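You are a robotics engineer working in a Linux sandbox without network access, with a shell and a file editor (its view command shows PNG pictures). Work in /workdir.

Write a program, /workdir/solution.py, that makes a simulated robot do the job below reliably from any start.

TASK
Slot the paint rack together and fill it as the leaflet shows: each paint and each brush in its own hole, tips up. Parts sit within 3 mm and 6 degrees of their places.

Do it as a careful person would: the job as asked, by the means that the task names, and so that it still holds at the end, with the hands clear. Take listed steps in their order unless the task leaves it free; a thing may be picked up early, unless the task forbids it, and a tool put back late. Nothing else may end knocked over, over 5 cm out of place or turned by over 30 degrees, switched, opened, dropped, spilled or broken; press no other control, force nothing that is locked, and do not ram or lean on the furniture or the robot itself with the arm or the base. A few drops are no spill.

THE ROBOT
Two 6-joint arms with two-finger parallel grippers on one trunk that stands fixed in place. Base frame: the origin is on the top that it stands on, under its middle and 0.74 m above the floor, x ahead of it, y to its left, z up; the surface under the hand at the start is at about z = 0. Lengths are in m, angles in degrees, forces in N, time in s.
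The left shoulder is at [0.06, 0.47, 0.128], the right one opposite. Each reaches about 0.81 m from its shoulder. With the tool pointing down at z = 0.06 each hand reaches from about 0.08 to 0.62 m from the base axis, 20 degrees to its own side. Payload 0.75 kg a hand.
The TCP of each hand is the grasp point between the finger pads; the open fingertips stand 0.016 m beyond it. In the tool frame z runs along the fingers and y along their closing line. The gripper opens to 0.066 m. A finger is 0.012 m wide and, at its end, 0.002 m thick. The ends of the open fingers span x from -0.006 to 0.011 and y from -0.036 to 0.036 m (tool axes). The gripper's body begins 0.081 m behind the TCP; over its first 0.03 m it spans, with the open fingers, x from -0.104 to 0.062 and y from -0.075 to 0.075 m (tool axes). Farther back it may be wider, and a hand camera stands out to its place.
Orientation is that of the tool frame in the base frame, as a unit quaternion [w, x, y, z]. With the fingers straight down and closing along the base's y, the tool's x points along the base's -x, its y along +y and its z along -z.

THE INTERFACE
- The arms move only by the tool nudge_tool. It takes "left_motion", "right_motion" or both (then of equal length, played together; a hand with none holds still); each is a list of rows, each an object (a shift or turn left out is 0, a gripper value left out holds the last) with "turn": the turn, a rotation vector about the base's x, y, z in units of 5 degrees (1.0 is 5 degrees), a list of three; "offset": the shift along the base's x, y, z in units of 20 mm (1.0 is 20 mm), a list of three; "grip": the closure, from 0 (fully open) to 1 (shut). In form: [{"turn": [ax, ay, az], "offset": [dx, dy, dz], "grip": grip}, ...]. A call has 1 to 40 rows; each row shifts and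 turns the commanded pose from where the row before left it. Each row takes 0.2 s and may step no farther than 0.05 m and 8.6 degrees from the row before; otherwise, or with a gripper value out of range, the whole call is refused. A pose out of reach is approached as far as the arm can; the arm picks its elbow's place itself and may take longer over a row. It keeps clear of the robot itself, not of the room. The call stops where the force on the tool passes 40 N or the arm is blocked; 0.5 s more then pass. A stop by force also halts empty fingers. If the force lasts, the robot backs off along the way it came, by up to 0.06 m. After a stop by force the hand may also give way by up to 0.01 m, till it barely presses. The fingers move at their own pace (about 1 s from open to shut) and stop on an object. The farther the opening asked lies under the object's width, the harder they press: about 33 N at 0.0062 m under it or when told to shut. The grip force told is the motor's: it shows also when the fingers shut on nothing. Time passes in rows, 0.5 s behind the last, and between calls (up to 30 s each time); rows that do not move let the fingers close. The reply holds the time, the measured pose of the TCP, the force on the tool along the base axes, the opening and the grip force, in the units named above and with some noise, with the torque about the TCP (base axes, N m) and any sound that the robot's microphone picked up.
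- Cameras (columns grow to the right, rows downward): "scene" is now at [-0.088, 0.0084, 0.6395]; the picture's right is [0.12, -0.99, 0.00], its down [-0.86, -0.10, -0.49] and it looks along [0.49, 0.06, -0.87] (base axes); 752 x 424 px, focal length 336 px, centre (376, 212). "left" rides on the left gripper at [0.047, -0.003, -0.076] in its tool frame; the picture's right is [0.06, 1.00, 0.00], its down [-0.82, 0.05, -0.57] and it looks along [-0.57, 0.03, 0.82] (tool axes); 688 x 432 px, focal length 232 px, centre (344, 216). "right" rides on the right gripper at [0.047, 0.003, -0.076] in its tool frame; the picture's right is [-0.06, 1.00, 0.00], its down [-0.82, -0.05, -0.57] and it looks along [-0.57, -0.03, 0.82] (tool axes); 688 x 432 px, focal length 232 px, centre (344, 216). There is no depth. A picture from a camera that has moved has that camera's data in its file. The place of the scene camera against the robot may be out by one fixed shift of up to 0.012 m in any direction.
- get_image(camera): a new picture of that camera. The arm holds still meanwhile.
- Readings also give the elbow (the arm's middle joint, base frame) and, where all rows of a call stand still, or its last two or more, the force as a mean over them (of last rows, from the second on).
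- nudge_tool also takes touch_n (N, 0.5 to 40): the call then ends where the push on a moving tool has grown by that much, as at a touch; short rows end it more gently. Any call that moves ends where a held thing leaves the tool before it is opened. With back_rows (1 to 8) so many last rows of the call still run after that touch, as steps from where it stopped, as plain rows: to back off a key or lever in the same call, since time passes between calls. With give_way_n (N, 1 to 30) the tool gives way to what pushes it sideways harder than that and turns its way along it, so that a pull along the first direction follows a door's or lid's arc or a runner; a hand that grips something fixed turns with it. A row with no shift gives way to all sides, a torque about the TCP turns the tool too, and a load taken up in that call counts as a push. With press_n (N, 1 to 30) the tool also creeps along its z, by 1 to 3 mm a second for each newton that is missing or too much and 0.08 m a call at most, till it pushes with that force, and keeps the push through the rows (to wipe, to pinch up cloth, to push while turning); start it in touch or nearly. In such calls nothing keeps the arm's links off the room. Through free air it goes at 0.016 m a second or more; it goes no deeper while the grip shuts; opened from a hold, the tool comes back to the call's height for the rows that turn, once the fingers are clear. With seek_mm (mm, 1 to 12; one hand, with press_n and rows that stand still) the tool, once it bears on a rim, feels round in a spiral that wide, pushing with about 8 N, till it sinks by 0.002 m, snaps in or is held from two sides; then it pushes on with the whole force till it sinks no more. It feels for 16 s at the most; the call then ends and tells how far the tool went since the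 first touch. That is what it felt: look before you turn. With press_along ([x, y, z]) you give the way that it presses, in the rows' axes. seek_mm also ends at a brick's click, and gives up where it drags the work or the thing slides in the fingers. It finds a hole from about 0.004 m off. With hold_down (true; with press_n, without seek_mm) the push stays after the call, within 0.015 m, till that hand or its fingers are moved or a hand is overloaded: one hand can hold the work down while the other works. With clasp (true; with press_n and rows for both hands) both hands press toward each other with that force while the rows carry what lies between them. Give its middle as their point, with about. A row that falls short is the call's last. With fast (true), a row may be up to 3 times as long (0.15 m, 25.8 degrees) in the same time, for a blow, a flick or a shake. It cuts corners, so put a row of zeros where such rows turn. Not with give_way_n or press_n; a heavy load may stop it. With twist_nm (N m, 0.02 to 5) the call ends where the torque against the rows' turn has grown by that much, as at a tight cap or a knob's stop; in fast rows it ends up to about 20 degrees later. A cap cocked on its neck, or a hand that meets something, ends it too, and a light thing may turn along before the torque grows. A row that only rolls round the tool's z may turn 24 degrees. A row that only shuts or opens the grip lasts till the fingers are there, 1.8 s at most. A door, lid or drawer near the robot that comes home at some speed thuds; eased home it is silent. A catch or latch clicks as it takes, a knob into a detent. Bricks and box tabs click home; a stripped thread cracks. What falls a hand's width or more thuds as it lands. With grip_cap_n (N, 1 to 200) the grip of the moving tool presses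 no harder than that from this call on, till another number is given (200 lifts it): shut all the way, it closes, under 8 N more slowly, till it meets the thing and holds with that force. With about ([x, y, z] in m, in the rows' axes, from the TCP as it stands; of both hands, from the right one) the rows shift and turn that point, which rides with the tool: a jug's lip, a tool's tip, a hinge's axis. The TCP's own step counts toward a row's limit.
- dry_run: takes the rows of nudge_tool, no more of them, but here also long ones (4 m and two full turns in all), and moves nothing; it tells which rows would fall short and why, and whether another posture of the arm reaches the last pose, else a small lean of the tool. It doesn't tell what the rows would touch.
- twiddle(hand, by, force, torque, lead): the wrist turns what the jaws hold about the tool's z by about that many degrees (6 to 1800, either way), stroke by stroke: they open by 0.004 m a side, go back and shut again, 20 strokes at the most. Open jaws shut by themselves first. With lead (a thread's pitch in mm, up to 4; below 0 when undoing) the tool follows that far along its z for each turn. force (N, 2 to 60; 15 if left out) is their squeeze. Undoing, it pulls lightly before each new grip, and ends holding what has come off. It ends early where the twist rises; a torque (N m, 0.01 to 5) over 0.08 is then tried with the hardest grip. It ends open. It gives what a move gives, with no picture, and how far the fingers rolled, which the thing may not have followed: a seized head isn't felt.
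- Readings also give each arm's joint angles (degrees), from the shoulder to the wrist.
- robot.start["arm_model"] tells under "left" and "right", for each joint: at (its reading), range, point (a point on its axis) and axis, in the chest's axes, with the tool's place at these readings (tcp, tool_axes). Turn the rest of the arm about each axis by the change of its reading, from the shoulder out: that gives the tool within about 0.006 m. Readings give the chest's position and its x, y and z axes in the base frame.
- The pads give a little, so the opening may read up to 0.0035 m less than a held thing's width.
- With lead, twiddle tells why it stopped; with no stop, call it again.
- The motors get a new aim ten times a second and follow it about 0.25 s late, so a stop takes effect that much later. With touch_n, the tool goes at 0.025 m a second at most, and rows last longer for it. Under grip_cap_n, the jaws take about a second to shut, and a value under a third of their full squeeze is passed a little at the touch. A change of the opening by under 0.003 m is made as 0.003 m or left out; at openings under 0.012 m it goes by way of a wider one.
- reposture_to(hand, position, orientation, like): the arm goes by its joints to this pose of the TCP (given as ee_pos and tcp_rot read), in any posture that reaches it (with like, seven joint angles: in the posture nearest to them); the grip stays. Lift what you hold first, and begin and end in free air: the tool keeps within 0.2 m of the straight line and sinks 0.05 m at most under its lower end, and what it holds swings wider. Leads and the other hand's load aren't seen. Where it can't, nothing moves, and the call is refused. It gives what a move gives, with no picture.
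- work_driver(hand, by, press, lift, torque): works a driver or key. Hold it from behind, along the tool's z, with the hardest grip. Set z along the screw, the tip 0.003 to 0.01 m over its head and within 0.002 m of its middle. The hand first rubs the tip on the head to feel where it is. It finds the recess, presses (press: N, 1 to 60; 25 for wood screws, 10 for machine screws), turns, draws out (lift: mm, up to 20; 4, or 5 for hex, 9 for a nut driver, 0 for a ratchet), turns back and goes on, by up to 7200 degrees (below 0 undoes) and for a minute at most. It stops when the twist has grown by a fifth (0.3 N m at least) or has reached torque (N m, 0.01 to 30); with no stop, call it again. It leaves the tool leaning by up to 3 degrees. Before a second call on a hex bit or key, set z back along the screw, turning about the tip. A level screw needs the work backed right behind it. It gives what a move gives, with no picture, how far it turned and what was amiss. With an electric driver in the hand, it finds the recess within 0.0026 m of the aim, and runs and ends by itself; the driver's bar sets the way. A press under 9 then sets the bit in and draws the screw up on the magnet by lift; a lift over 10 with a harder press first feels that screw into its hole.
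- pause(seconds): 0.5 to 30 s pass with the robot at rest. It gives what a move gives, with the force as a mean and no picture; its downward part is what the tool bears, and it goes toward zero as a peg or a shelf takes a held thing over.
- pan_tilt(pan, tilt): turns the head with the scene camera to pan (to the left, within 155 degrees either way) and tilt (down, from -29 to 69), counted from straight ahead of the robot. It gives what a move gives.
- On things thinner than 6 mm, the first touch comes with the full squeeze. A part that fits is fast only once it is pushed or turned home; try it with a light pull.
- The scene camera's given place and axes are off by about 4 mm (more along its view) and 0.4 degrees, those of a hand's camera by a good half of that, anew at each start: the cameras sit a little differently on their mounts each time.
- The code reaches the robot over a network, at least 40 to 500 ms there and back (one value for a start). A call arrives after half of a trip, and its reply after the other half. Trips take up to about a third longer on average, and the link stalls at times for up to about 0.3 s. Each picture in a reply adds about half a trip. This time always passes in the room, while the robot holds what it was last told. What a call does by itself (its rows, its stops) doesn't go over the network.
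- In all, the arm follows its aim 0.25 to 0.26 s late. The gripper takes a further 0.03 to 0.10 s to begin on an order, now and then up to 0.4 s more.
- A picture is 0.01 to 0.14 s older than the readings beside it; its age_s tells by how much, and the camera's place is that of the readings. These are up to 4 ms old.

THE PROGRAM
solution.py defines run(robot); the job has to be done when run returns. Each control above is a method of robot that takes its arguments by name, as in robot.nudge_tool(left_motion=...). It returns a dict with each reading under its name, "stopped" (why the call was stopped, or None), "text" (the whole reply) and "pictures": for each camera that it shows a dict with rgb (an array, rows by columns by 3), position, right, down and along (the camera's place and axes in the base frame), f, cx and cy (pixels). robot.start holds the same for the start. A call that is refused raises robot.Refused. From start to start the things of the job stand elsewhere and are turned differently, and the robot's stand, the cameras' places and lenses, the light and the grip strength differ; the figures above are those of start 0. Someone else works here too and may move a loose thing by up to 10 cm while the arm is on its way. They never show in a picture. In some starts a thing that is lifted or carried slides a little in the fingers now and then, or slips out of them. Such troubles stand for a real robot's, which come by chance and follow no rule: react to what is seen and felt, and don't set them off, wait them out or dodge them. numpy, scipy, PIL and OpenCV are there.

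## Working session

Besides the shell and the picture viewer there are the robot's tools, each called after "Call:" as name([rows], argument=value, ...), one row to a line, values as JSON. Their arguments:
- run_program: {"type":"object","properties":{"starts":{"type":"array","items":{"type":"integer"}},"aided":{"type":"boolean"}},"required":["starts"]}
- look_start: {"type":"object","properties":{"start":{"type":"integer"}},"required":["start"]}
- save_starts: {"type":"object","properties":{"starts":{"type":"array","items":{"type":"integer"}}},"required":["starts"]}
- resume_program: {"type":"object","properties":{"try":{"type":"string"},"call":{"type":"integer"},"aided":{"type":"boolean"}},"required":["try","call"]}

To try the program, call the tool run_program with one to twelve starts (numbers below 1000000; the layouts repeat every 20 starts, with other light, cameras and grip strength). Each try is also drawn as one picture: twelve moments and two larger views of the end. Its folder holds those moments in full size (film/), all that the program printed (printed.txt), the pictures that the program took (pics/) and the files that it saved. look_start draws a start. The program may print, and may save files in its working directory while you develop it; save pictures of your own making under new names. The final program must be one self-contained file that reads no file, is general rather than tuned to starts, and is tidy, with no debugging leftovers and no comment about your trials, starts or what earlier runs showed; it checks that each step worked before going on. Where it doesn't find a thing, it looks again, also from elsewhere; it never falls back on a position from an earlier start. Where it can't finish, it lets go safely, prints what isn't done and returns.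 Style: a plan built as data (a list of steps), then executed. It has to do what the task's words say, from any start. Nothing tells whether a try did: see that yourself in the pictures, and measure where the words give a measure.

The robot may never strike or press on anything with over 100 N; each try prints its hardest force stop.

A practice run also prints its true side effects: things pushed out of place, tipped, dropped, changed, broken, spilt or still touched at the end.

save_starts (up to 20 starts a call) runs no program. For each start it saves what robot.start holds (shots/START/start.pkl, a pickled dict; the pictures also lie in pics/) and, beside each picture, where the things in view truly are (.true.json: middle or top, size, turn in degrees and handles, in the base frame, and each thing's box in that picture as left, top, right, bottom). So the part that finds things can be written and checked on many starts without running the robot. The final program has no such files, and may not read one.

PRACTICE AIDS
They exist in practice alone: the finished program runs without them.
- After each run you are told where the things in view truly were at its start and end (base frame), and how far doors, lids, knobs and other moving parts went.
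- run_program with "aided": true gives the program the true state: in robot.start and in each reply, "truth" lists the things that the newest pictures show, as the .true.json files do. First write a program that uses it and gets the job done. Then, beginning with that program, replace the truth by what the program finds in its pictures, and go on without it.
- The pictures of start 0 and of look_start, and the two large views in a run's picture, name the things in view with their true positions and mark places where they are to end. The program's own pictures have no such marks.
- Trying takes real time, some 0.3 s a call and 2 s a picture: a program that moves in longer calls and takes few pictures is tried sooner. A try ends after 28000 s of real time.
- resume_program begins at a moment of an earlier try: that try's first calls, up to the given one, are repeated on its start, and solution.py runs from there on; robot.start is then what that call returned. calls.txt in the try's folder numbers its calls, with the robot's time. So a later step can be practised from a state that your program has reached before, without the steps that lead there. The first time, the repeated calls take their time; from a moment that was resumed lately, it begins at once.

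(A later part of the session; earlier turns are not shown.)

```bash
cd /workdir && cat src/00_head.py src/10_mat.py src/20_arm.py src/30_kit.py
```

```text
"""Slots the paint rack together and fills it as its leaflet shows.

The grid of the cutting mat tells where each camera truly is, and from that both arms are
calibrated. The parts are found by their colours and measured by their edges, on the table and in
the fingers. The leaflet is written down as a list of steps; each one is planned against a model
of the room, carried out and checked.
"""
import itertools
from collections import defaultdict
from contextlib import suppress
from dataclasses import dataclass
from functools import cached_property

import cv2
import numpy as np
from scipy.optimize import least_squares, linear_sum_assignment
from scipy.sparse.csgraph import dijkstra
from scipy.spatial.distance import cdist
from scipy.spatial.transform import Rotation

MM = 0.001
DEG = np.pi / 180
UNITS = np.repeat([MM, DEG], 3)
X, Y, Z = np.eye(3)


class Setback(Exception):
    """Something did not go as planned; the step may be tried again."""


# ------------------------------------------------------------------------------------------------
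# Poses: 4 x 4 matrices, singly or in stacks
# ------------------------------------------------------------------------------------------------

def pose(place=(0, 0, 0), axes=np.eye(3)):
    place, axes = np.asarray(place, float), np.asarray(axes, float)
    out = np.zeros(np.broadcast_shapes(place.shape[:-1], axes.shape[:-2]) + (4, 4))
    out[..., :3, :3], out[..., :3, 3], out[..., 3, 3] = axes, place, 1
    return out


def shift(x=0.0, y=0.0, z=0.0):
    return pose((x, y, z))


def spin(axis, angle):
    """The turn about the x (0), y (1) or z (2) axis."""
    out = np.zeros(np.shape(angle) + (4, 4))
    i, j = (axis + 1) % 3, (axis + 2) % 3
    out[..., axis, axis] = out[..., 3, 3] = 1
    out[..., i, i] = out[..., j, j] = np.cos(angle)
    out[..., j, i] = np.sin(angle)
    out[..., i, j] = -out[..., j, i]
    return out


def inverse(frame):
    axes = np.swapaxes(frame[..., :3, :3], -1, -2)
    return pose(-(axes @ frame[..., :3, 3:])[..., 0], axes)


def carry(frame, points):
    """Points given in a frame, expressed in that frame's parent."""
    points = np.asarray(points, float)
    if points.ndim == 1:
        return frame[..., :3, :3] @ points + frame[..., :3, 3]
    return points @ np.swapaxes(frame[..., :3, :3], -1, -2) + frame[..., None, :3, 3]


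def turn_matrix(vector):
    return Rotation.from_rotvec(vector).as_matrix()


def turn_between(first, second):
    """The rotation vector, in the parent's axes, that takes the first pose to the second."""
    relative = second[..., :3, :3] @ np.swapaxes(first[..., :3, :3], -1, -2)
    return Rotation.from_matrix(relative).as_rotvec()


def difference(first, second):
    """Shift and rotation vector, in the parent's axes, from the first pose to the second."""
    return np.concatenate([second[..., :3, 3] - first[..., :3, 3], turn_between(first, second)], -1)


def displaced(frame, change):
    """The pose that differs from `frame` by `change`."""
    change = np.asarray(change, float)
    return pose(frame[:3, 3] + change[..., :3], turn_matrix(change[..., 3:]) @ frame[:3, :3])


def apart(first, second):
    """Distance and angle between two poses."""
    change = difference(first, second)
    return length(change[..., :3]), length(change[..., 3:])


def straight(first, second, step, turn_step=3 * DEG):
    """Poses along the straight way, without the first one."""
    distance, angle = apart(first, second)
    count = int(max(distance / step, angle / turn_step)) + 1
    return displaced(first, np.arange(1, count + 1)[:, None] / count * difference(first, second))


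def on_table(x, y, heading=0.0, z=0.0):
    return shift(x, y, z) @ spin(2, heading)


def heading_of(frame):
    return np.arctan2(frame[1, 0], frame[0, 0])


def length(vectors):
    return np.linalg.norm(vectors, axis=-1)


def unit(vectors):
    return vectors / np.maximum(length(vectors), 1e-12)[..., None]


# ------------------------------------------------------------------------------------------------
# The cutting mat: its grid tells where a camera truly is
# ------------------------------------------------------------------------------------------------

GRID = 12.7 * MM
HEAVY_EVERY = 4


def reported_pose(picture):
    left, _, right = np.linalg.svd(np.array([picture[k] for k in ("right", "down", "along")]).T)
    return pose(picture["position"], left @ right)


def bluish(colours):
    red, green, blue = cv2.split(colours)
    return (blue > 1.2 * red + 4) & (green > 1.05 * red) & (blue > 1.04 * green) & (blue > 35)


def mat_lines(rgb):
    """Points on the mat's light lines: pixel places, normals of the lines and their strengths."""
    blue = bluish(cv2.GaussianBlur(rgb.astype(np.float32), (0, 0), 1))
    on_mat = cv2.erode(blue.astype(np.uint8), np.ones((5, 5), np.uint8), borderValue=0) > 0
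    light = cv2.GaussianBlur(np.log(rgb.astype(np.float32).sum(2) + 20), (0, 0), 1)
    du, dv, duu, dvv, duv = (cv2.Sobel(light, cv2.CV_32F, a, b) * (a + b) / 8
                             for a, b in ((1, 0), (0, 1), (2, 0), (0, 2), (1, 1)))
    spread = np.hypot((duu - dvv) / 2, duv)
    strength = spread - (duu + dvv) / 2
    v, u = np.nonzero(on_mat & (strength > 0.004) & (np.abs(2 * spread - strength) < 0.45 * strength))
    angle = np.arctan2(-2 * duv[v, u], dvv[v, u] - duu[v, u]) / 2
    normals = np.stack([np.cos(angle), np.sin(angle)], 1)
    slope = du[v, u] * normals[:, 0] + dv[v, u] * normals[:, 1]
    to_crest = (slope / strength[v, u])[:, None] * normals
    crest = np.abs(to_crest).max(1) < 0.55
    return (np.stack([u, v], 1) + to_crest + 0.5)[crest], normals[crest], strength[v, u][crest]


def number_lines(spots, middle, family):
    """Numbers the lines of one family in a small patch; also tells which points sit on one."""
    across, along = ((spots - middle) / GRID).T[[family, 1 - family]]
    warps = np.arange(-0.24, 0.25, 0.02)
    waves = np.exp(2j * np.pi * np.outer(1 + warps, across)) @ np.exp(2j * np.pi * np.outer(along, warps))
    i, j = np.unravel_index(np.argmax(np.abs(waves)), waves.shape)
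    phase = np.angle(waves[i, j]) / (2 * np.pi)
    count = (1 + warps[i]) * across + warps[j] * along - phase
    return np.round(count) + np.round(middle[family] / GRID + phase), np.abs(count - np.round(count)) < 0.15


def camera_over_mat(picture, guess):
    """The camera's pose, counted from a crossing of heavy lines as `guess` is, or None."""
    pixels, normals, strength = mat_lines(picture["rgb"])
    rays = np.c_[(pixels - (picture["cx"], picture["cy"])) / picture["f"], np.ones(len(pixels))]
    axes, height = guess[:3, :3], guess[2, 3]
    planes = np.abs(np.c_[normals, -(normals * rays[:, :2]).sum(1)] @ axes.T)[:, :2]
    family = planes.argmax(1)
    ways = rays @ axes.T
    fall = np.maximum(-ways[:, 2], 1e-3)
    slant = np.choose(family, ways.T[:2]) / fall
    pixel_size = length(axes[family, :2] + slant[:, None] * axes[2, :2]) / fall * height / picture["f"]
    usable = (GRID / pixel_size > 4.5) & (planes.min(1) < 0.45 * planes.max(1))
    if usable.sum() < 600:
        return None
    kept = np.flatnonzero(usable & (strength > 0.35 * np.percentile(strength[usable], 75)))
    kept = np.random.default_rng(0).permutation(kept)[:6000]
    rays, family, strength, pixel_size = rays[kept], family[kept], strength[kept], pixel_size[kept]
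    spots = guess[:2, 3] + ways[kept, :2] / fall[kept, None] * height

    seeds = spots[:150]
    near = length(seeds[:, None] - spots) < 35 * MM
    richness = np.minimum(*(near @ ((family == k) * np.sqrt(pixel_size)) for k in (0, 1)))
    prior = 1 / np.array([0.03, 0.03, 0.01, 0.08, 0.08, 0.08]) ** 2
    for _ in range(3):
        seed = seeds[np.argmax(richness)]
        richness[length(seeds - seed) < 40 * MM] *= 0.1
        reach = length(spots - seed)
        numbers, weights, camera = np.zeros(len(rays)), np.zeros(len(rays)), guess
        for k in (0, 1):
            patch = (reach < 35 * MM) & (family == k)
            numbers[patch], weights[patch] = number_lines(spots[patch], seed, k)
        for radius in (0, 0, 0.045, 0.06, 0.085, 0.12, 0.18, 0.3, 2, 2, 2):
            ways = rays @ camera[:3, :3].T
            slant = -np.choose(family, ways.T[:2]) / ways[:, 2]
            across = camera[family, 3] + camera[2, 3] * slant
            if radius:
                numbers = np.round(across / GRID)
            miss = (across - numbers * GRID) / pixel_size
            if radius:
                weights = (reach < radius) / (1 + (miss / (0.5 if radius > 1 else 1)) ** 2) ** 2
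            by_shift = np.c_[family == 0, family == 1, slant]
            by_turn = np.cross(ways, by_shift) * (-camera[2, 3] / ways[:, 2:])
            slopes = np.c_[by_shift, by_turn] / pixel_size[:, None]
            weighted = slopes.T * weights
            camera = displaced(camera, np.linalg.solve(weighted @ slopes + np.diag(prior),
                                                       -weighted @ miss - prior * difference(guess, camera)))
        hits = np.abs(miss) < 0.7
        if hits.mean() > 0.7:
            break
    else:
        return None

    period = GRID * HEAVY_EVERY
    for k in (0, 1):
        lines = [strength[hits & (family == k) & (numbers % HEAVY_EVERY == n)] for n in range(HEAVY_EVERY)]
        if min(map(len, lines)) < 10:
            return None
        camera[k, 3] -= GRID * np.argmax([np.log(line).mean() for line in lines])
        camera[k, 3] += period * np.round((guess[k, 3] - camera[k, 3]) / period)
    return camera


class Mat:
    """The frame that everything is measured in: fixed to the mat, and close to the base frame."""

    def __init__(self, pictures):
        period = GRID * HEAVY_EVERY
        phases = np.zeros(2, complex)
        for picture in pictures:
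            reported = reported_pose(picture)
            found = camera_over_mat(picture, reported)
            if found is not None:
                phases += np.exp(2j * np.pi * (reported - found)[:2, 3] / period)
        self.crossing = shift(*np.angle(phases) / (2 * np.pi) * period)

    def locate(self, picture, guess):
        found = camera_over_mat(picture, inverse(self.crossing) @ guess)
        return None if found is None else self.crossing @ found


# ------------------------------------------------------------------------------------------------
# An arm: its links, how it truly differs from its readings, and how its soft joints follow
# ------------------------------------------------------------------------------------------------

UPPER_ARM, ELBOW_CRANK, FOREARM, WRIST_TO_TCP = 0.3, 0.05955, 0.3, 0.1997
JOINT_LOW = np.array([-60, -95, 24, -168, 14, -170]) * DEG
JOINT_HIGH = np.array([150, 66, 165, 168, 122, 170]) * DEG
FULL_OPENING = 0.066
FINGERS_DOWN = spin(1, np.pi)

# Spread of: the stand's shift and tilt, the joints' zeros, the camera's shift and turn on its mount.
ERROR_SPREAD = np.r_[np.array([8, 8, 2]) * MM, np.array([0.5, 0.5, 0.8, 0.6, 0.6, 2.5, 2.5, 3]) * DEG,
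                     np.array([1.5, 1.5, 4]) * MM, np.array([0.15, 0.15, 0.15]) * DEG]


class Arm:
    def __init__(self, side, start):
        model = start["arm_model"][side]
        self.side = side
        self.sign = 1 if side == "right" else -1
        self.shoulder = np.add(model["point"][1], (0, 0, start["chest position"][2]))
        self.joints = np.delete(model["at"], 2) * DEG
        self.reported_mount = inverse(self.read_pose(self.joints)) @ reported_pose(start["pictures"][side])
        self.aim, self.aim_known = self.joints, False
        self.opening = start[side + "_width"]
        self.held = self.in_hand = None
        self.sightings = []
        self.set_errors(np.zeros(len(ERROR_SPREAD)))

    def set_errors(self, errors):
        self.errors = errors
        self.stand = pose(self.shoulder + errors[:3], turn_matrix([*errors[3:5], 0]))
        self.zeros = errors[5:11]
        self.mount = self.reported_mount @ pose(errors[11:14], turn_matrix(errors[14:17]))

    def links(self, joints):
        """The frames of the upper arm, the forearm and the tool, counted from the shoulder."""
        waist, lift, elbow, roll, bend, twist = np.moveaxis(joints, -1, 0)
        upper = spin(2, self.sign * waist) @ spin(1, lift)
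        fore = upper @ shift(ELBOW_CRANK, 0, UPPER_ARM) @ spin(1, elbow)
        wrist = fore @ shift(z=FOREARM) @ spin(2, self.sign * roll) @ spin(1, bend)
        return upper, fore, wrist @ spin(2, self.sign * twist) @ shift(z=WRIST_TO_TCP)

    def solve(self, tool):
        """Joint angles for a tool pose counted from the shoulder; a stretched arm if it is too far."""
        wrist = carry(tool, (0, 0, -WRIST_TO_TCP))
        upper, span = np.hypot(UPPER_ARM, ELBOW_CRANK), length(wrist)
        waist = np.arctan2(wrist[..., 1], wrist[..., 0])
        slope = np.arctan2(length(wrist[..., :2]), wrist[..., 2])
        at_shoulder = np.arccos(np.clip((upper ** 2 + span ** 2 - FOREARM ** 2) / (2 * upper * span), -1, 1))
        at_wrist = np.arccos(np.clip((FOREARM ** 2 + span ** 2 - upper ** 2) / (2 * FOREARM * span), -1, 1))
        lift = slope - at_shoulder - np.arctan2(ELBOW_CRANK, UPPER_ARM)
        rest = spin(1, -slope - at_wrist) @ spin(2, -waist) @ tool
        return np.stack([self.sign * waist, lift, slope + at_wrist - lift,
                         self.sign * np.arctan2(rest[..., 1, 2], rest[..., 0, 2]),
                         np.arccos(np.clip(rest[..., 2, 2], -1, 1)),
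                         self.sign * np.arctan2(rest[..., 2, 1], -rest[..., 2, 0])], -1)

    def read_pose(self, joints):
        return pose(self.shoulder) @ self.links(joints)[2]

    def read_joints(self, tool):
        return self.solve(pose(-self.shoulder) @ tool)

    def tool_at(self, joints):
        """Where the tool truly is when the joints read so."""
        return self.stand @ self.links(joints + self.zeros)[2]

    def joints_for(self, tool):
        """What the joints read when the tool truly is there."""
        return self.solve(inverse(self.stand) @ tool) - self.zeros

    @property
    def tool(self):
        return self.tool_at(self.joints)

    @property
    def load(self):
        return carry_balls(self.in_hand, self.held.shape.balls) if self.held else None

    @staticmethod
    def within_range(joints, slack=0.0):
        return ((joints > JOINT_LOW - slack) & (joints < JOINT_HIGH + slack)).all(-1)

    def take_readings(self, reply):
        """Joins the joint angles with the finer reading of the tool's pose."""
        joints = np.delete(reply[self.side + "_joint angles"], 2) * DEG
        w, *vector = reply[self.side + "_tcp_rot"]
        read = pose(reply[self.side + "_ee_pos"], Rotation.from_quat([*vector, w]).as_matrix())
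        here, noise = self.read_pose(joints), np.repeat([1e-4, 8e-4], 3)
        slopes = difference(here, self.read_pose(joints + 1e-5 * np.eye(6))) / 1e-5 / noise
        self.joints = joints + np.linalg.solve(slopes @ slopes.T + np.eye(6) / 5e-4 ** 2,
                                               slopes @ (difference(here, read) / noise))
        self.opening = reply[self.side + "_width"]

    def calibrate(self, joints, camera):
        """Adds a true pose of the hand's camera and fits the arm's errors to all of them."""
        self.sightings.append((joints, camera))
        all_joints, cameras = map(np.array, zip(*self.sightings))
        noise = np.repeat([0.2 * MM, 0.04 * DEG], 3)

        def misfit(scaled):
            self.set_errors(scaled * ERROR_SPREAD)
            return np.r_[(difference(self.tool_at(all_joints) @ self.mount, cameras) / noise).ravel(), scaled]

        fit = least_squares(misfit, self.errors / ERROR_SPREAD, loss="soft_l1", f_scale=3, max_nfev=15)
        self.set_errors(fit.x * ERROR_SPREAD)

    def dead_band(self, joints):
        """How far the aim has to lie from each joint to move it down (first row) or up in angle."""
        wrist = carry(self.links(joints)[1], (0, 0, FOREARM))
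        lever = length(wrist[:2]) / 0.5
        return np.array([[-0.24, -0.1 - 1.7 * lever, -0.9, -0.2, -0.3, -0.2],
                         [0.08, 0.15 - 0.5 * lever, -0.05, 0.2, 0.3, 0.15]]) * DEG

    def aims_along(self, postures):
        """The aims that draw the joints through the postures."""
        lead, aims = self.aim - self.joints, []
        for before, joints in zip([self.joints, *postures], postures):
            lead = np.clip(lead + 8 * (joints - before), *self.dead_band(joints))
            aims.append(joints + lead)
        return aims

    def aim_toward(self, goal, carried, tolerance):
        """The next aim that brings a frame carried by the tool nearer to its goal. As few joints as
        will do are stirred, harder each time that they stick; the others rest in their dead bands."""
        here = self.tool @ carried
        wanted = difference(here, goal) / tolerance
        slopes = difference(here, self.tool_at(self.joints + 1e-4 * np.eye(6)) @ carried) / 1e-4 / tolerance
        stirred = np.array(list(itertools.product((0, 1), repeat=6)))
        effects = stirred[:, :, None] * slopes
        steps = np.linalg.solve(effects @ np.swapaxes(effects, 1, 2) + np.eye(6) / DEG ** 2,
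                                effects @ wanted[:, None])[..., 0]
        costs = length(steps @ slopes - wanted) ** 2 + length(steps / DEG) ** 2 + stirred @ (1, 3, 1.5, 2, 3, 1)
        step = steps[np.argmin(costs)]
        low, high = self.dead_band(self.joints)
        rest, half = self.joints + (low + high) / 2, (high - low) / 2
        push = np.clip(np.sign(step) * (self.aim - rest) + 0.05 * DEG, 0.8 * half, half + 0.6 * DEG)
        return rest + np.sign(step) * push + 0.7 * np.clip(step, -2 * DEG, 2 * DEG)


# ------------------------------------------------------------------------------------------------
# The kit: shapes in mm, each upright on its z = 0 and turned as it is in the rack
# (x to the right as seen from the front, y to the back)
# ------------------------------------------------------------------------------------------------

@dataclass(eq=False)
class Shape:
    balls: np.ndarray           # middles and radii of balls that stand for it
    boxes: np.ndarray = None    # boards: low and high corners of the boxes they are made of
    rims: np.ndarray = None     # boards and labels: points on the faces' rims, the rims' directions, the faces' normals
    profile: np.ndarray = None  # round things: heights, radii and slopes of the surface's normal
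    creases: np.ndarray = None  # round things: heights, radii, bearings, and the slopes below and above

    @cached_property
    def bounds(self):
        if self.boxes is not None:
            return self.boxes[:, 0].min(0), self.boxes[:, 1].max(0)
        middles, radii = self.balls[:, :3], self.balls[:, 3:]
        return (middles - radii).min(0), (middles + radii).max(0)


def rectangle(x, y, wide, deep):
    return np.array([x, y]) + np.array([(-1, -1), (1, -1), (1, 1), (-1, 1)]) * (wide / 2, deep / 2)


def circle(x, y, diameter):
    angles = np.linspace(0, 2 * np.pi, diameter + 6, endpoint=False)
    return np.array([x, y]) + np.c_[np.cos(angles), np.sin(angles)] * diameter / 2 / np.cos(angles[1] / 2)


def packed(low, high, largest):
    """Balls that fill a box."""
    low, high = np.array(low, float), np.array(high, float)
    radius = min(largest, (high - low).min() / 2)
    counts = np.ceil((high - low - 2 * radius) / max(1.3 * radius, 9) - 0.01).astype(int) + 1
    rows = map(np.linspace, low + radius, high - radius, counts)
    return np.array([(*middle, radius) for middle in itertools.product(*rows)])


def board(plane, thickness, outline, holes=(), blocks=None):
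    """A cut board; `plane` is the frame in its middle that outline and holes are drawn in."""
    axes, middle = plane[:3, :3], plane[:3, 3]
    rims = []
    for loop in [np.array(outline, float)] + [hole[::-1] for hole in holes]:
        corners = loop @ axes[:, :2].T + middle
        for first, second in zip(corners, np.roll(corners, -1, 0)):
            count = max(1, int(length(second - first) / 2.3) - 1)
            for point, side in itertools.product(np.linspace(first, second, count + 2)[1:-1], (1, -1)):
                normal = side * axes[:, 2]
                rims.append([(point + normal * thickness / 2) * MM, side * unit(second - first), normal])
    blocks = blocks or [(*np.min(outline, 0), *np.max(outline, 0))]
    boxes = np.sort([carry(plane, [(a, b, -thickness / 2), (c, d, thickness / 2)]) for a, b, c, d in blocks], 1)
    balls = np.vstack([packed(low, high, 5) for low, high in boxes])
    return Shape(balls * MM, boxes * MM, np.array(rims))


def slab(wide, deep, high, holes=()):
    return board(shift(z=high / 2), high, rectangle(0, 0, wide, deep), holes)


def turned(*stations):
    """A round thing, from its heights and diameters."""
    heights, radii = (np.array(stations, float) / (1, 2)).T
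    z = np.arange(1, heights[-1], 1.5)
    slopes = (np.interp(z - 0.2, heights, radii) - np.interp(z + 0.2, heights, radii)) / 0.4
    profile = np.c_[z, np.interp(z, heights, radii), np.arctan(slopes)]
    bends = np.r_[-np.pi / 2, np.arctan2(-np.diff(radii), np.diff(heights)), np.pi / 2]
    creases = [(height * MM, radius * MM, bearing, below, above)
               for height, radius, below, above in zip(heights, radii, bends, bends[1:]) if above > below
               for bearing in np.linspace(0, 2 * np.pi, int(4 * radius) + 8, endpoint=False)]
    z = np.arange(radii[0], heights[-1] - radii[-1] + 1, 4)
    balls = np.c_[0 * z, 0 * z, z, np.hypot(z[:, None] - profile[:, 0], profile[:, 1]).min(1)]
    return Shape(balls * MM, profile=profile * (MM, MM, 1), creases=np.array(creases))


ALONG_RACK = pose(axes=np.c_[X, Z, -Y])
ACROSS_RACK = pose(axes=np.c_[Y, Z, X])
TAB_SLOTS = [rectangle(x, 0, 7, 17) for x in (-86, 86)]

BASE = slab(204, 128, 12, [rectangle(x, y, 6.6, 20.6) for x in (-86, 86) for y in (-30, 30)]
            + [rectangle(x, -31, 7, 7) for x in (-60, 60)])
RISER = slab(160, 40, 30)
SOCKETS = slab(160, 40, 30, [rectangle(x, 0, 7, 7) for x in (-50, 50)]).rims[len(RISER.rims):]
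RISER.rims = np.vstack([RISER.rims, SOCKETS[SOCKETS[:, 2, 2] < 0]])
UPPER_PLATE = slab(196, 44, 6, TAB_SLOTS + [circle(x, 0, 26) for x in (-60, -20, 20, 60)])
LOWER_PLATE = slab(196, 44, 6, TAB_SLOTS + [circle(x, 0, 26 if abs(x) < 40 else 9) for x in (-60, -20, 20, 60)])
SIDE_PANEL = board(ACROSS_RACK, 6,
                   [(-56, 9), (-40, 9), (-40, 0), (-20, 0), (-20, 9), (20, 9), (20, 0), (40, 0), (40, 9), (56, 9),
                    (56, 71), (50.5, 71), (50.5, 41), (43.5, 41), (43.5, 71), (26, 71), (26, 80.6), (10, 80.6),
                    (10, 71), (-6, 71), (-6, 39), (-23, 39), (-23, 48.6), (-39, 48.6), (-39, 39), (-56, 39)],
                   blocks=[(-56, 9, 56, 39), (-6, 9, 43.5, 71), (50.5, 9, 56, 71), (-40, 0, -20, 12),
                           (20, 0, 40, 12), (-39, 36, -23, 49), (10, 68, 26, 81)])
BACK_PANEL = board(ALONG_RACK, 6,
                   [(-98, 0), (-89.5, 0), (-89.5, 33), (-82.5, 33), (-82.5, 0), (82.5, 0), (82.5, 33), (89.5, 33),
                    (89.5, 0), (98, 0), (98, 100), (-98, 100)],
                   blocks=[(-98, 33, 98, 100), (-82.5, 0, 82.5, 36), (-98, 0, -89.5, 36), (89.5, 0, 98, 36)])
PANELS, PLATES = (SIDE_PANEL, BACK_PANEL), (UPPER_PLATE, LOWER_PLATE)
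BOTTLE = turned((0, 24), (46, 24), (53, 16.8), (67, 16.8), (70.5, 8.5), (79, 6.5))
BOTTLE.rims = np.array([(12 * MM * outward + height * MM * Z, side * np.cross(Z, outward), outward)
                        for height, side in ((7.2, 1), (23.6, -1)) for outward in unit(np.c_[circle(0, 0, 42), [0] * 48])])
BRUSH = turned((0, 3.6), (20, 5.4), (44, 6.7), (61, 7.1), (76, 9.5), (90, 10.4), (104, 10.4), (114, 6.3), (134, 5),
               (139, 5.2), (148, 0.8))
HOLDER, HOLDER_SLOTS = slab(110, 128, 25), (-42, 0, 42)
FULL_HOLDER = Shape(HOLDER.balls, rims=HOLDER.rims, boxes=np.vstack(
    [HOLDER.boxes, np.array([[(-62, y - 6, 25), (62, y + 6, 90)] for y in HOLDER_SLOTS]) * MM]))
BRUSH_STAND = slab(44, 96, 40)
LEAFLET = board(shift(z=5) @ spin(0, 60 * DEG), 1, rectangle(0, 150, 420, 300))
LEAFLET.boxes = np.array([[(-210, z / 2, z), (210, 195 if z else 20, z + 15)] for z in range(0, 265, 15)]) * MM
LEAFLET.balls = packed(*LEAFLET.boxes[0] / MM, 8) * MM


def same_looking_turns(shape):
    return spin(2, np.arange(0, 360, 360 if shape is SIDE_PANEL else 180 if shape.profile is None else 15) * DEG)


@dataclass(eq=False)
class Thing:
    name: str
    shape: Shape
    colour: str = "wood"
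    pose: np.ndarray = None
    riders: tuple = ()  # things that sit in it, with their poses counted from it

    def at(self, frame):
        return Thing(self.name, self.shape, self.colour, frame, self.riders)

    @property
    def pieces(self):
        return [self, *(rider.at(self.pose @ rider.pose) for rider in self.riders)]

    @property
    def balls(self):
        return carry_balls(self.pose, self.shape.balls)

    @property
    def middle(self):
        return self.balls[:, :3].mean(0)


@dataclass(eq=False)
class Step:
    name: str
    shape: Shape
    colour: str
    place: tuple    # where its foot belongs in the rack (mm)
    entries: tuple  # the heights over that place (mm) at which it enters a slot or hole

    def takes(self, thing):
        return thing is not None and (thing.shape, thing.colour) == (self.shape, self.colour)

    def thing(self, frame=None):
        return Thing(self.name, self.shape, self.colour, frame)

    @property
    def rise(self):
        return max(self.entries[0] + 20, 52) * MM

    @property
    def seats(self):
        """The poses in the rack in which the thing is right."""
        return pose(np.multiply(self.place, MM)) @ same_looking_turns(self.shape)
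```

```bash
cd /workdir && cat src/40_room.py src/50_fit.py
```

```text
# ------------------------------------------------------------------------------------------------
# Solids: how near they come to each other, and what they hide
# ------------------------------------------------------------------------------------------------

FAR = 30 * MM
ARM_GUARD = 35 * MM  # the robot stops an arm that comes about this near to the other one's links
FINGERTIPS = np.array([4, 0, 14]) * MM


def finger_balls():
    """The finger on the tool's +y side, in mm, with the gripper shut."""
    heights = (-16, 0, 20, 28, 45, 60, 80)
    balls = []
    for height in (-15, -13, -10, -7, -3, 2, 8, 15, 23, 32, 42, 53, 66):
        inner = 0.085 * (height + 16)
        outer, low, high = (np.interp(height, heights, row) for row in (
            (2, 10, 19, 22, 26, 26, 26), (-1, -10, -20, -24, -27, -20, -20), (9, 13, 19, 21, 30, 20, 20)))
        radius = (outer - inner) / 2
        balls += [(x, inner + radius, -height, radius) for x in np.linspace(low + radius, high - radius, 4)]
    return np.array(balls)


FINGER = finger_balls() * MM
PALM = np.vstack([packed((-30, -77, -101), (26, 77, -74), 14), packed((-110, -27, -135), (-38, 27, -83), 20),
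                  [(52, 0, -81, 16), (35, 0, -95, 14), (-12, 0, -115, 28)]]) * MM
WRIST_BALLS = np.linspace((0, 0, -145, 42), (0, 0, -205, 42), 4) * MM
FOREARM_BALLS = np.linspace((0, 0, 0, 45), (0, 0, 250, 30), 11) * MM
UPPER_ARM_BALLS = packed((-20, -50, 130), (30, 50, 325), 25) * MM


def carry_balls(frame, balls):
    middles = carry(frame, balls[:, :3])
    return np.concatenate([middles, np.broadcast_to(balls[:, 3:], middles.shape[:-1] + (1,))], -1)


def hand_balls(opening):
    finger = FINGER + (0, opening / 2, 0, 0)
    return np.vstack([finger, finger * (1, -1, 1, 1), PALM])


def arm_parts(arm, joints, opening):
    """The frames of an arm's hand, wrist, forearm and upper arm, each with its balls."""
    upper, fore, tool = (arm.stand @ link for link in arm.links(joints + arm.zeros))
    return [(tool, hand_balls(opening)), (tool, WRIST_BALLS), (fore, FOREARM_BALLS), (upper, UPPER_ARM_BALLS)]


def arm_solids(arm, joints, opening, guard=ARM_GUARD):
    return [cluster("arm", balls + (0, 0, 0, margin), frame)
            for (frame, balls), margin in zip(arm_parts(arm, joints, opening), (0, guard, guard, guard))]


def cluster(name, balls, frame=np.eye(4)):
    return Thing(name, Shape(np.array(balls, float)), pose=frame)


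def block(name, low, high, frame=np.eye(4)):
    return Thing(name, Shape(None, np.array([[low, high]], float)), pose=frame)


def clearance(balls, solids):
    """For each set of balls in a stack, the least gap to the solids, up to FAR."""
    flat = balls.reshape(-1, 4)
    middles, radii = np.ascontiguousarray(flat[:, :3].T), flat[:, 3].copy()
    gaps = np.full(len(flat), FAR)
    for solid in solids:
        low, high = solid.shape.bounds
        back = inverse(solid.pose)
        local = back[:3, :3] @ middles + back[:3, 3:]
        outside = np.abs(local - (low + high)[:, None] / 2) - (high - low)[:, None] / 2
        near = np.flatnonzero(outside.max(0) - radii < gaps)
        points, shape = local.T[near], solid.shape
        if shape.boxes is not None:
            beyond = np.maximum(shape.boxes[:, 0] - points[:, None], points[:, None] - shape.boxes[:, 1])
            distance = length(np.maximum(beyond, 0)) + np.minimum(beyond.max(2), 0)
        else:
            distance = cdist(points, shape.balls[:, :3]) - shape.balls[:, 3]
        gaps[near] = np.minimum(gaps[near], distance.min(1) - radii[near])
    return gaps.reshape(balls.shape[:-1]).min(-1)


def hidden(points, eye, solids):
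    """Which of the points lie behind one of the solids, seen from the eye."""
    out = np.zeros(len(points), bool)
    if not len(points):
        return out
    centre = points.mean(0)
    sight, extent = eye - centre, length(points - centre).max()
    for solid in solids:
        low, high = solid.shape.bounds
        offset = carry(solid.pose, (low + high) / 2) - centre
        if length(offset - sight * np.clip(offset @ sight / (sight @ sight), 0, 1)) > extent + length(high - low) / 2:
            continue
        back, shape = inverse(solid.pose), solid.shape
        starts = carry(back, points)
        ways = carry(back, eye) - starts + 1e-9
        if shape.boxes is not None:
            walls = shape.boxes + np.array([[0.3], [-0.3]]) * MM
            times = (walls[:, :, :, None] - starts.T.copy()) / ways.T.copy()
            enter, leave = np.minimum(times[:, 0], times[:, 1]).max(1), np.maximum(times[:, 0], times[:, 1]).min(1)
            out |= (np.maximum(enter, 0) < np.minimum(leave, 1)).any(0)
        else:
            middles, reach, ways = shape.balls[:, :3], length(ways)[:, None], unit(ways)
            along = ways @ middles.T - (ways * starts).sum(1)[:, None]
            inside = cdist(starts, middles, "sqeuclidean") - along ** 2 < (shape.balls[:, 3] - 0.4 * MM) ** 2
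            out |= (inside & (along > 0) & (along < reach - shape.balls[:, 3])).any(1)
    return out


# ------------------------------------------------------------------------------------------------
# Measuring: a shape's edges are laid on the edges in the pictures
# ------------------------------------------------------------------------------------------------

COARSE = 4
WOODINESS = np.array([1.0, 0.2, -0.8])
BRIGHTNESS = np.ones(3) / 3
PALETTE = {
    "mat": [(69, 93, 124), (36, 53, 76), (115, 138, 165)],
    "wood": [(228, 209, 172), (135, 120, 96), (165, 128, 88)],
    "black": [(27, 30, 35), (21, 26, 36)],
    "grey": [(90, 94, 101), (64, 71, 86)],
    "white": [(200, 199, 196), (150, 158, 174)],
    "yellow": [(150, 122, 48)], "brown": [(80, 51, 38)], "green": [(57, 96, 47)],
    "orange": [(150, 72, 38)], "teal": [(34, 84, 86)],
}
GLARE = len(PALETTE)  # too bright to tell wood from white

# Kinds of edge: of a lit top face, of other wood against what lies behind it, between a board's face
# and its cut edge, of a round side, of a dark round side that mirrors the mat, and of a label.
TOP, OUTLINE, FOLD, ROUND, DARK, LABEL = range(6)
EDGE_WEIGHTS = np.array([1, 0.7, 0.3, 1, 1, 1])
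FULL_CONTRAST = np.array([0.14, 0.09, 0.06, 0.12, 0.09, 0.14])

GOOD_MATCH = 0.57   # the share of its edges by which a thing is found
LEAST_MATCH = 0.47  # and by which it is still there


def tints(colours):
    """Brightness and hue, each in units of how much it varies on one thing."""
    return np.log(np.add(colours, 10.0)) @ np.array([[0.8, 12, 0], [0.8, -12, -10], [0.8, 0, 10]])


class View:
    """A picture with its camera's true pose, and with how far off the robot is where it shows."""

    def __init__(self, picture, camera, robot_balls):
        self.camera, self.eye = camera, camera[:3, 3]
        self.focus, self.centre = picture["f"], np.array([picture["cx"], picture["cy"]]) - 0.5
        self.colours = cv2.GaussianBlur(picture["rgb"].astype(np.float32), (0, 0), 0.6)
        self.size = np.array(self.colours.shape[1::-1])
        v, u = np.mgrid[:self.size[1]:COARSE, :self.size[0]:COARSE] + COARSE / 2
        rays = unit(np.stack([u - self.centre[0], v - self.centre[1], 0 * u + self.focus], -1))
        middles = carry(inverse(camera), robot_balls[:, :3])
        distance, radii = length(middles), robot_balls[:, 3] + 3 * MM
        rim = np.sqrt(np.maximum(distance ** 2 - radii ** 2, 0))
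        self.robot_distance = np.full(u.shape, np.inf, np.float32)
        for ball in np.argsort(-rim):
            if rim[ball] > 0.8 * radii[ball]:
                self.robot_distance[rays @ middles[ball] > rim[ball]] = rim[ball] - 5 * MM
        self.layers = {}

    @cached_property
    def balance(self):
        """The gains that take out the camera's cast and the light's strength, from the mat's colour."""
        on_mat = self.colours[bluish(self.colours)]
        return PALETTE["mat"][0] / np.median(on_mat, 0) if len(on_mat) > 3000 else 1

    @cached_property
    def labels(self):
        """For each pixel, the number of the nearest colour in the palette."""
        flat = tints(self.colours.reshape(-1, 3) * self.balance)
        misfits = [cdist(tints(shades), flat).min(0) for shades in PALETTE.values()]
        nearest = np.argmin(misfits, 0).reshape(self.colours.shape[:2])
        return np.where(self.colours[..., 0] > 244, GLARE, nearest).astype(np.int8)

    def pixels(self, points):
        local = carry(inverse(self.camera), points)
        return local[..., :2] / np.maximum(local[..., 2:], 1e-4) * self.focus + self.centre

    def shows(self, points):
        pixels = self.pixels(points)
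        inside = ((pixels > 4) & (pixels < self.size - 5)).all(-1)
        u, v = (pixels * inside[:, None] / COARSE).astype(int).T
        return inside & (length(points - self.eye) < self.robot_distance[v, u])

    def read(self, image, points):
        u, v = np.clip(self.pixels(points) + 0.5, 0, self.size - 1).astype(int).T
        return image[v, u]

    def sample(self, pixels):
        return cv2.remap(self.colours, pixels.astype(np.float32), None, cv2.INTER_CUBIC,
                         borderMode=cv2.BORDER_REPLICATE)


def outline_of_round(shape, eye):
    """Heights, radii, bearings and slopes of the places where the eye's rays graze a round shape."""
    off_axis, bearing = length(eye[:2]), np.arctan2(eye[1], eye[0])
    z, radius, slope = np.tile(shape.profile[::int(length(eye) / max(off_axis, MM))], (2, 1)).T
    cosine = (radius - np.tan(slope) * (eye[2] - z)) / max(off_axis, MM)
    angle = bearing + np.repeat([1, -1], len(z) // 2) * np.arccos(np.clip(cosine, -1, 1))
    on_sides = np.c_[z, radius, angle, slope][np.abs(cosine) < 1]
    z, radius, angle, below, above = shape.creases.T
    slope = np.arctan((radius - off_axis * np.cos(angle - bearing)) / (eye[2] - z))
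    return np.vstack([on_sides, np.c_[z, radius, angle, slope][(below < slope) & (slope < above)]]).T


def rim_edges(thing, eye):
    points, along, facing = np.moveaxis(thing.shape.rims, 1, 0)
    rays = unit(eye - points)
    slant, cut_shows = (rays * facing).sum(1), (rays * np.cross(along, facing)).sum(1) > 0.25
    face_shows, faces_up = slant > 0.1, facing @ thing.pose[2, :3] > 0.7
    across = unit(np.cross(along, rays)) * np.where(face_shows, 1, -1)[:, None]
    if thing.shape is BOTTLE:
        kinds, kept = np.full(len(points), LABEL), (slant > 0.3) & (thing.colour != "white")
    else:
        kinds = np.select([face_shows & faces_up, face_shows & cut_shows], [TOP, FOLD], OUTLINE)
        kept = face_shows | cut_shows
    return points[kept], across[kept], kinds[kept]


def round_edges(thing, eye):
    z, radius, angle, slope = outline_of_round(thing.shape, eye)
    outward = np.c_[np.cos(angle), np.sin(angle)]
    points, across = np.c_[outward * radius[:, None], z], unit(np.c_[outward, np.tan(slope)])
    kept = ~hidden(points + 0.2 * unit(points - eye), eye, [thing.at(np.eye(4))])
    return points[kept], across[kept], np.full(kept.sum(), DARK if thing.colour in ("black", "teal") else ROUND)


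def edges_of(thing, eye):
    """Points on a thing's edges as seen from the eye, the ways out across them, and their kinds."""
    eye = carry(inverse(thing.pose), eye)
    edges = [find(thing, eye) for find, data in ((rim_edges, thing.shape.rims), (round_edges, thing.shape.profile))
             if data is not None]
    points, across, kinds = map(np.concatenate, zip(*edges))
    return carry(thing.pose, points), across @ thing.pose[:3, :3].T, kinds


def all_edges_of(thing, eye):
    """The same for a thing with all that sits in it, and with weights; panels have play in their slots."""
    edges = []
    for piece in thing.pieces:
        points, across, kinds = edges_of(piece, eye)
        trust = 0.4 if piece is not thing and piece.shape in (*PANELS, BRUSH) else 1
        edges.append((points, across, kinds, trust * EDGE_WEIGHTS[kinds]))
    return map(np.concatenate, zip(*edges))


def sharpness(thing, camera, others):
    """How much a hand's camera in that pose would tell of the thing's pose."""
    points, across, _, weights = (values[::3] for values in all_edges_of(thing, camera[:3, 3]))
    x, y, depth = carry(inverse(camera), points).T
    kept = (np.abs(x) < 1.3 * depth) & (y > -0.88 * depth) & (y < -0.2 * depth)
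    kept[kept] = ~hidden(points[kept], camera[:3, 3], others)
    slopes = (np.c_[across, np.cross(points - thing.pose[:3, 3], across) / 0.05] * (weights / depth)[:, None])[kept]
    return np.linalg.slogdet(np.eye(6) + 0.1 * slopes.T @ slopes)[1]


def steps_across(view, pixels, normals, kinds, reach):
    """For each pixel on lines across the expected edges: how well a step of colour there suits, and
    where exactly it lies."""
    offsets = np.arange(-reach - 3, reach + 4)
    strips = view.sample(pixels[:, None] + offsets[:, None] * normals[:, None]) * view.balance
    steepness = length(strips[:, 3:-1] - strips[:, 1:-3])
    before, here, after = steepness[:, :-2], steepness[:, 1:-1], steepness[:, 2:]
    places = offsets[3:-3] + (after - before) / np.maximum(4 * here - 2 * before - 2 * after, 1e-3)
    inner, outer = (strips[:, :-6] + strips[:, 1:-5]) / 2, (strips[:, 5:-1] + strips[:, 6:]) / 2
    step, kinds = inner - outer, kinds[:, None]
    contrast = np.minimum(length(step), 1.5 * here) / ((inner + outer) @ BRIGHTNESS + 60)
    wood_inside, wood_outside = (side[..., 0] > 0.88 * side[..., 2] - 3 for side in (inner, outer))
    top = wood_inside * np.where(step @ WOODINESS > 0, 1, 0.5 * (inner @ BRIGHTNESS > 0.5 * (outer @ BRIGHTNESS)))
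    off_mat, lighter = inner[..., 2] < 1.22 * inner[..., :2].max(-1) + 8, step @ BRIGHTNESS > 0
    dark = ~lighter & (inner[..., 2] < 0.7 * PALETTE["mat"][0][2])
    suits = np.choose(kinds, [top, wood_inside * (1 - 0.4 * wood_outside), wood_inside & wood_outside,
                              off_mat, off_mat | dark, lighter])
    return (here >= before) * (here > after) * suits * np.clip(contrast / FULL_CONTRAST[kinds] - 0.3, 0, 1), places


def edge_evidence(thing, views, others, pivot, spread, widest):
    """How the expected edges move with the thing's pose, and the steps of colour beside them."""
    lines = []
    for view in views:
        points, across, kinds, weights = all_edges_of(thing, view.eye)
        kept = np.flatnonzero(view.shows(points))
        stride = 1 + len(kept) * len(views) // 2500
        kept = kept[::stride]
        kept = kept[~hidden(points[kept], view.eye, others + ([] if thing.shape is LEAFLET else thing.pieces))]
        if len(kept) > 5:
            points, across = points[kept], across[kept]
            normals = (across @ view.camera[:3, :3])[:, :2]
            scale = view.focus / ((points - view.eye) @ view.camera[:3, 2]) / length(normals)
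            across = across @ pivot[:3, :3]
            slopes = np.c_[across, np.cross(carry(inverse(pivot), points), across)] * scale[:, None] * spread
            lines.append((slopes, stride * weights[kept], view, view.pixels(points), unit(normals), kinds[kept]))
    if not lines:
        return None
    slopes = np.vstack([line[0] for line in lines])
    reach = int(np.clip(2.5 * np.percentile(length(slopes), 90), 3, widest))
    suits, places = map(np.vstack, zip(*(steps_across(*line[2:], reach) for line in lines)))
    return slopes, suits, places, np.concatenate([line[1] for line in lines])


def likeliest_change(slopes, suits, weights):
    """Searches ever more narrowly for the change of pose that brings most edges onto steps."""
    random = np.random.default_rng(0)
    some = random.permutation(len(slopes))[:500]
    slopes, suits, weights = slopes[some], np.pad(suits[some], ((0, 0), (1, 1))), weights[some]
    middle, scatter, width = np.zeros(6), np.eye(6), suits.shape[1]
    for _ in range(10):
        blur = np.clip(0.25 * np.sqrt(((slopes @ scatter) * slopes).sum(1).mean()), 0.7, 4)
        table = cv2.GaussianBlur(cv2.dilate(suits, np.ones((1, 2 * int(blur) + 1))), (6 * int(blur) + 5, 1), blur)
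        trials = random.multivariate_normal(middle, scatter, 400, method="cholesky")
        columns = np.clip(trials @ slopes.T + width / 2, 0, width - 1).astype(int)
        merit = table.take(columns + width * np.arange(len(slopes))) @ weights
        best = trials[np.argsort(-merit * (1 - 0.005 * (trials ** 2).sum(1)))[:25]]
        middle, scatter = best.mean(0), 0.9 * np.cov(best.T) + 0.2 * scatter
    return middle


def share_found(there, ways, weights):
    """The share of the edges that are there. The direction in which it is least counts extra, since a
    board that has been shifted along its length still shows its long edges."""
    overall = there @ weights / (weights.sum() + 5)
    found, expected = ((ways.T * each) @ ways for each in (there * weights, weights))
    least = np.linalg.eigvals(np.linalg.solve(expected + 5 * np.eye(3), found + 5 * overall * np.eye(3))).real.min()
    return (overall + least) / 2


@dataclass
class Fit:
    pose: np.ndarray
    match: float  # the share of the expected edges that are there
    edges: float  # how many edge points were in sight


def fit(thing, views, others, pivot, spread):
    """Fits a thing's pose. `spread` tells how far (mm, degrees) it may be from where it is expected,
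    along and about the axes of the frame `pivot`; `others` may hide it."""
    spread = np.multiply(spread, UNITS)
    total, change = np.zeros(6), np.eye(4)
    for searched in (1, 0.35, 0, 0):
        evidence = edge_evidence(thing.at(change @ thing.pose), views, others, change @ pivot,
                                 spread * (searched or 1), 45 if searched else 3)
        if evidence is None:
            return Fit(thing.pose, 0, 0)
        slopes, suits, places, weights = evidence
        step = searched * likeliest_change(slopes, suits, weights) if searched else np.zeros(6)
        for tolerance in () if searched else (1.5, 1.0, 0.7, 0.7):
            misses = places - (slopes @ step)[:, None]
            merits = suits / (1 + (misses / tolerance) ** 2) ** 2
            nearest = np.arange(len(slopes)), merits.argmax(1)
            weighted = slopes.T * merits[nearest] * weights
            step += np.linalg.solve(weighted @ slopes + np.eye(6), weighted @ misses[nearest] - total - step)
        total += step
        change = change @ pivot @ displaced(np.eye(4), step * spread) @ inverse(pivot)
    there = ((suits > 0.25) & (np.abs(places - (slopes @ step)[:, None]) < 1)).any(1)
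    return Fit(change @ thing.pose, share_found(there, unit(slopes[:, :3]), weights), weights.sum())


def fit_widely(thing, views, others, pivot, spread, changes):
    """The best of the fits that set out from each of the changes of pose, given in the pivot's frame."""
    def merit(found):
        distance, angle = apart(pivot, found.pose @ inverse(thing.pose) @ pivot)
        return found.match - min(0.012 * distance / MM + 0.008 * angle / DEG, 0.12)

    return max((fit(thing.at(pivot @ change @ inverse(pivot) @ thing.pose), views, others, pivot, spread)
                for change in changes), key=merit)
```

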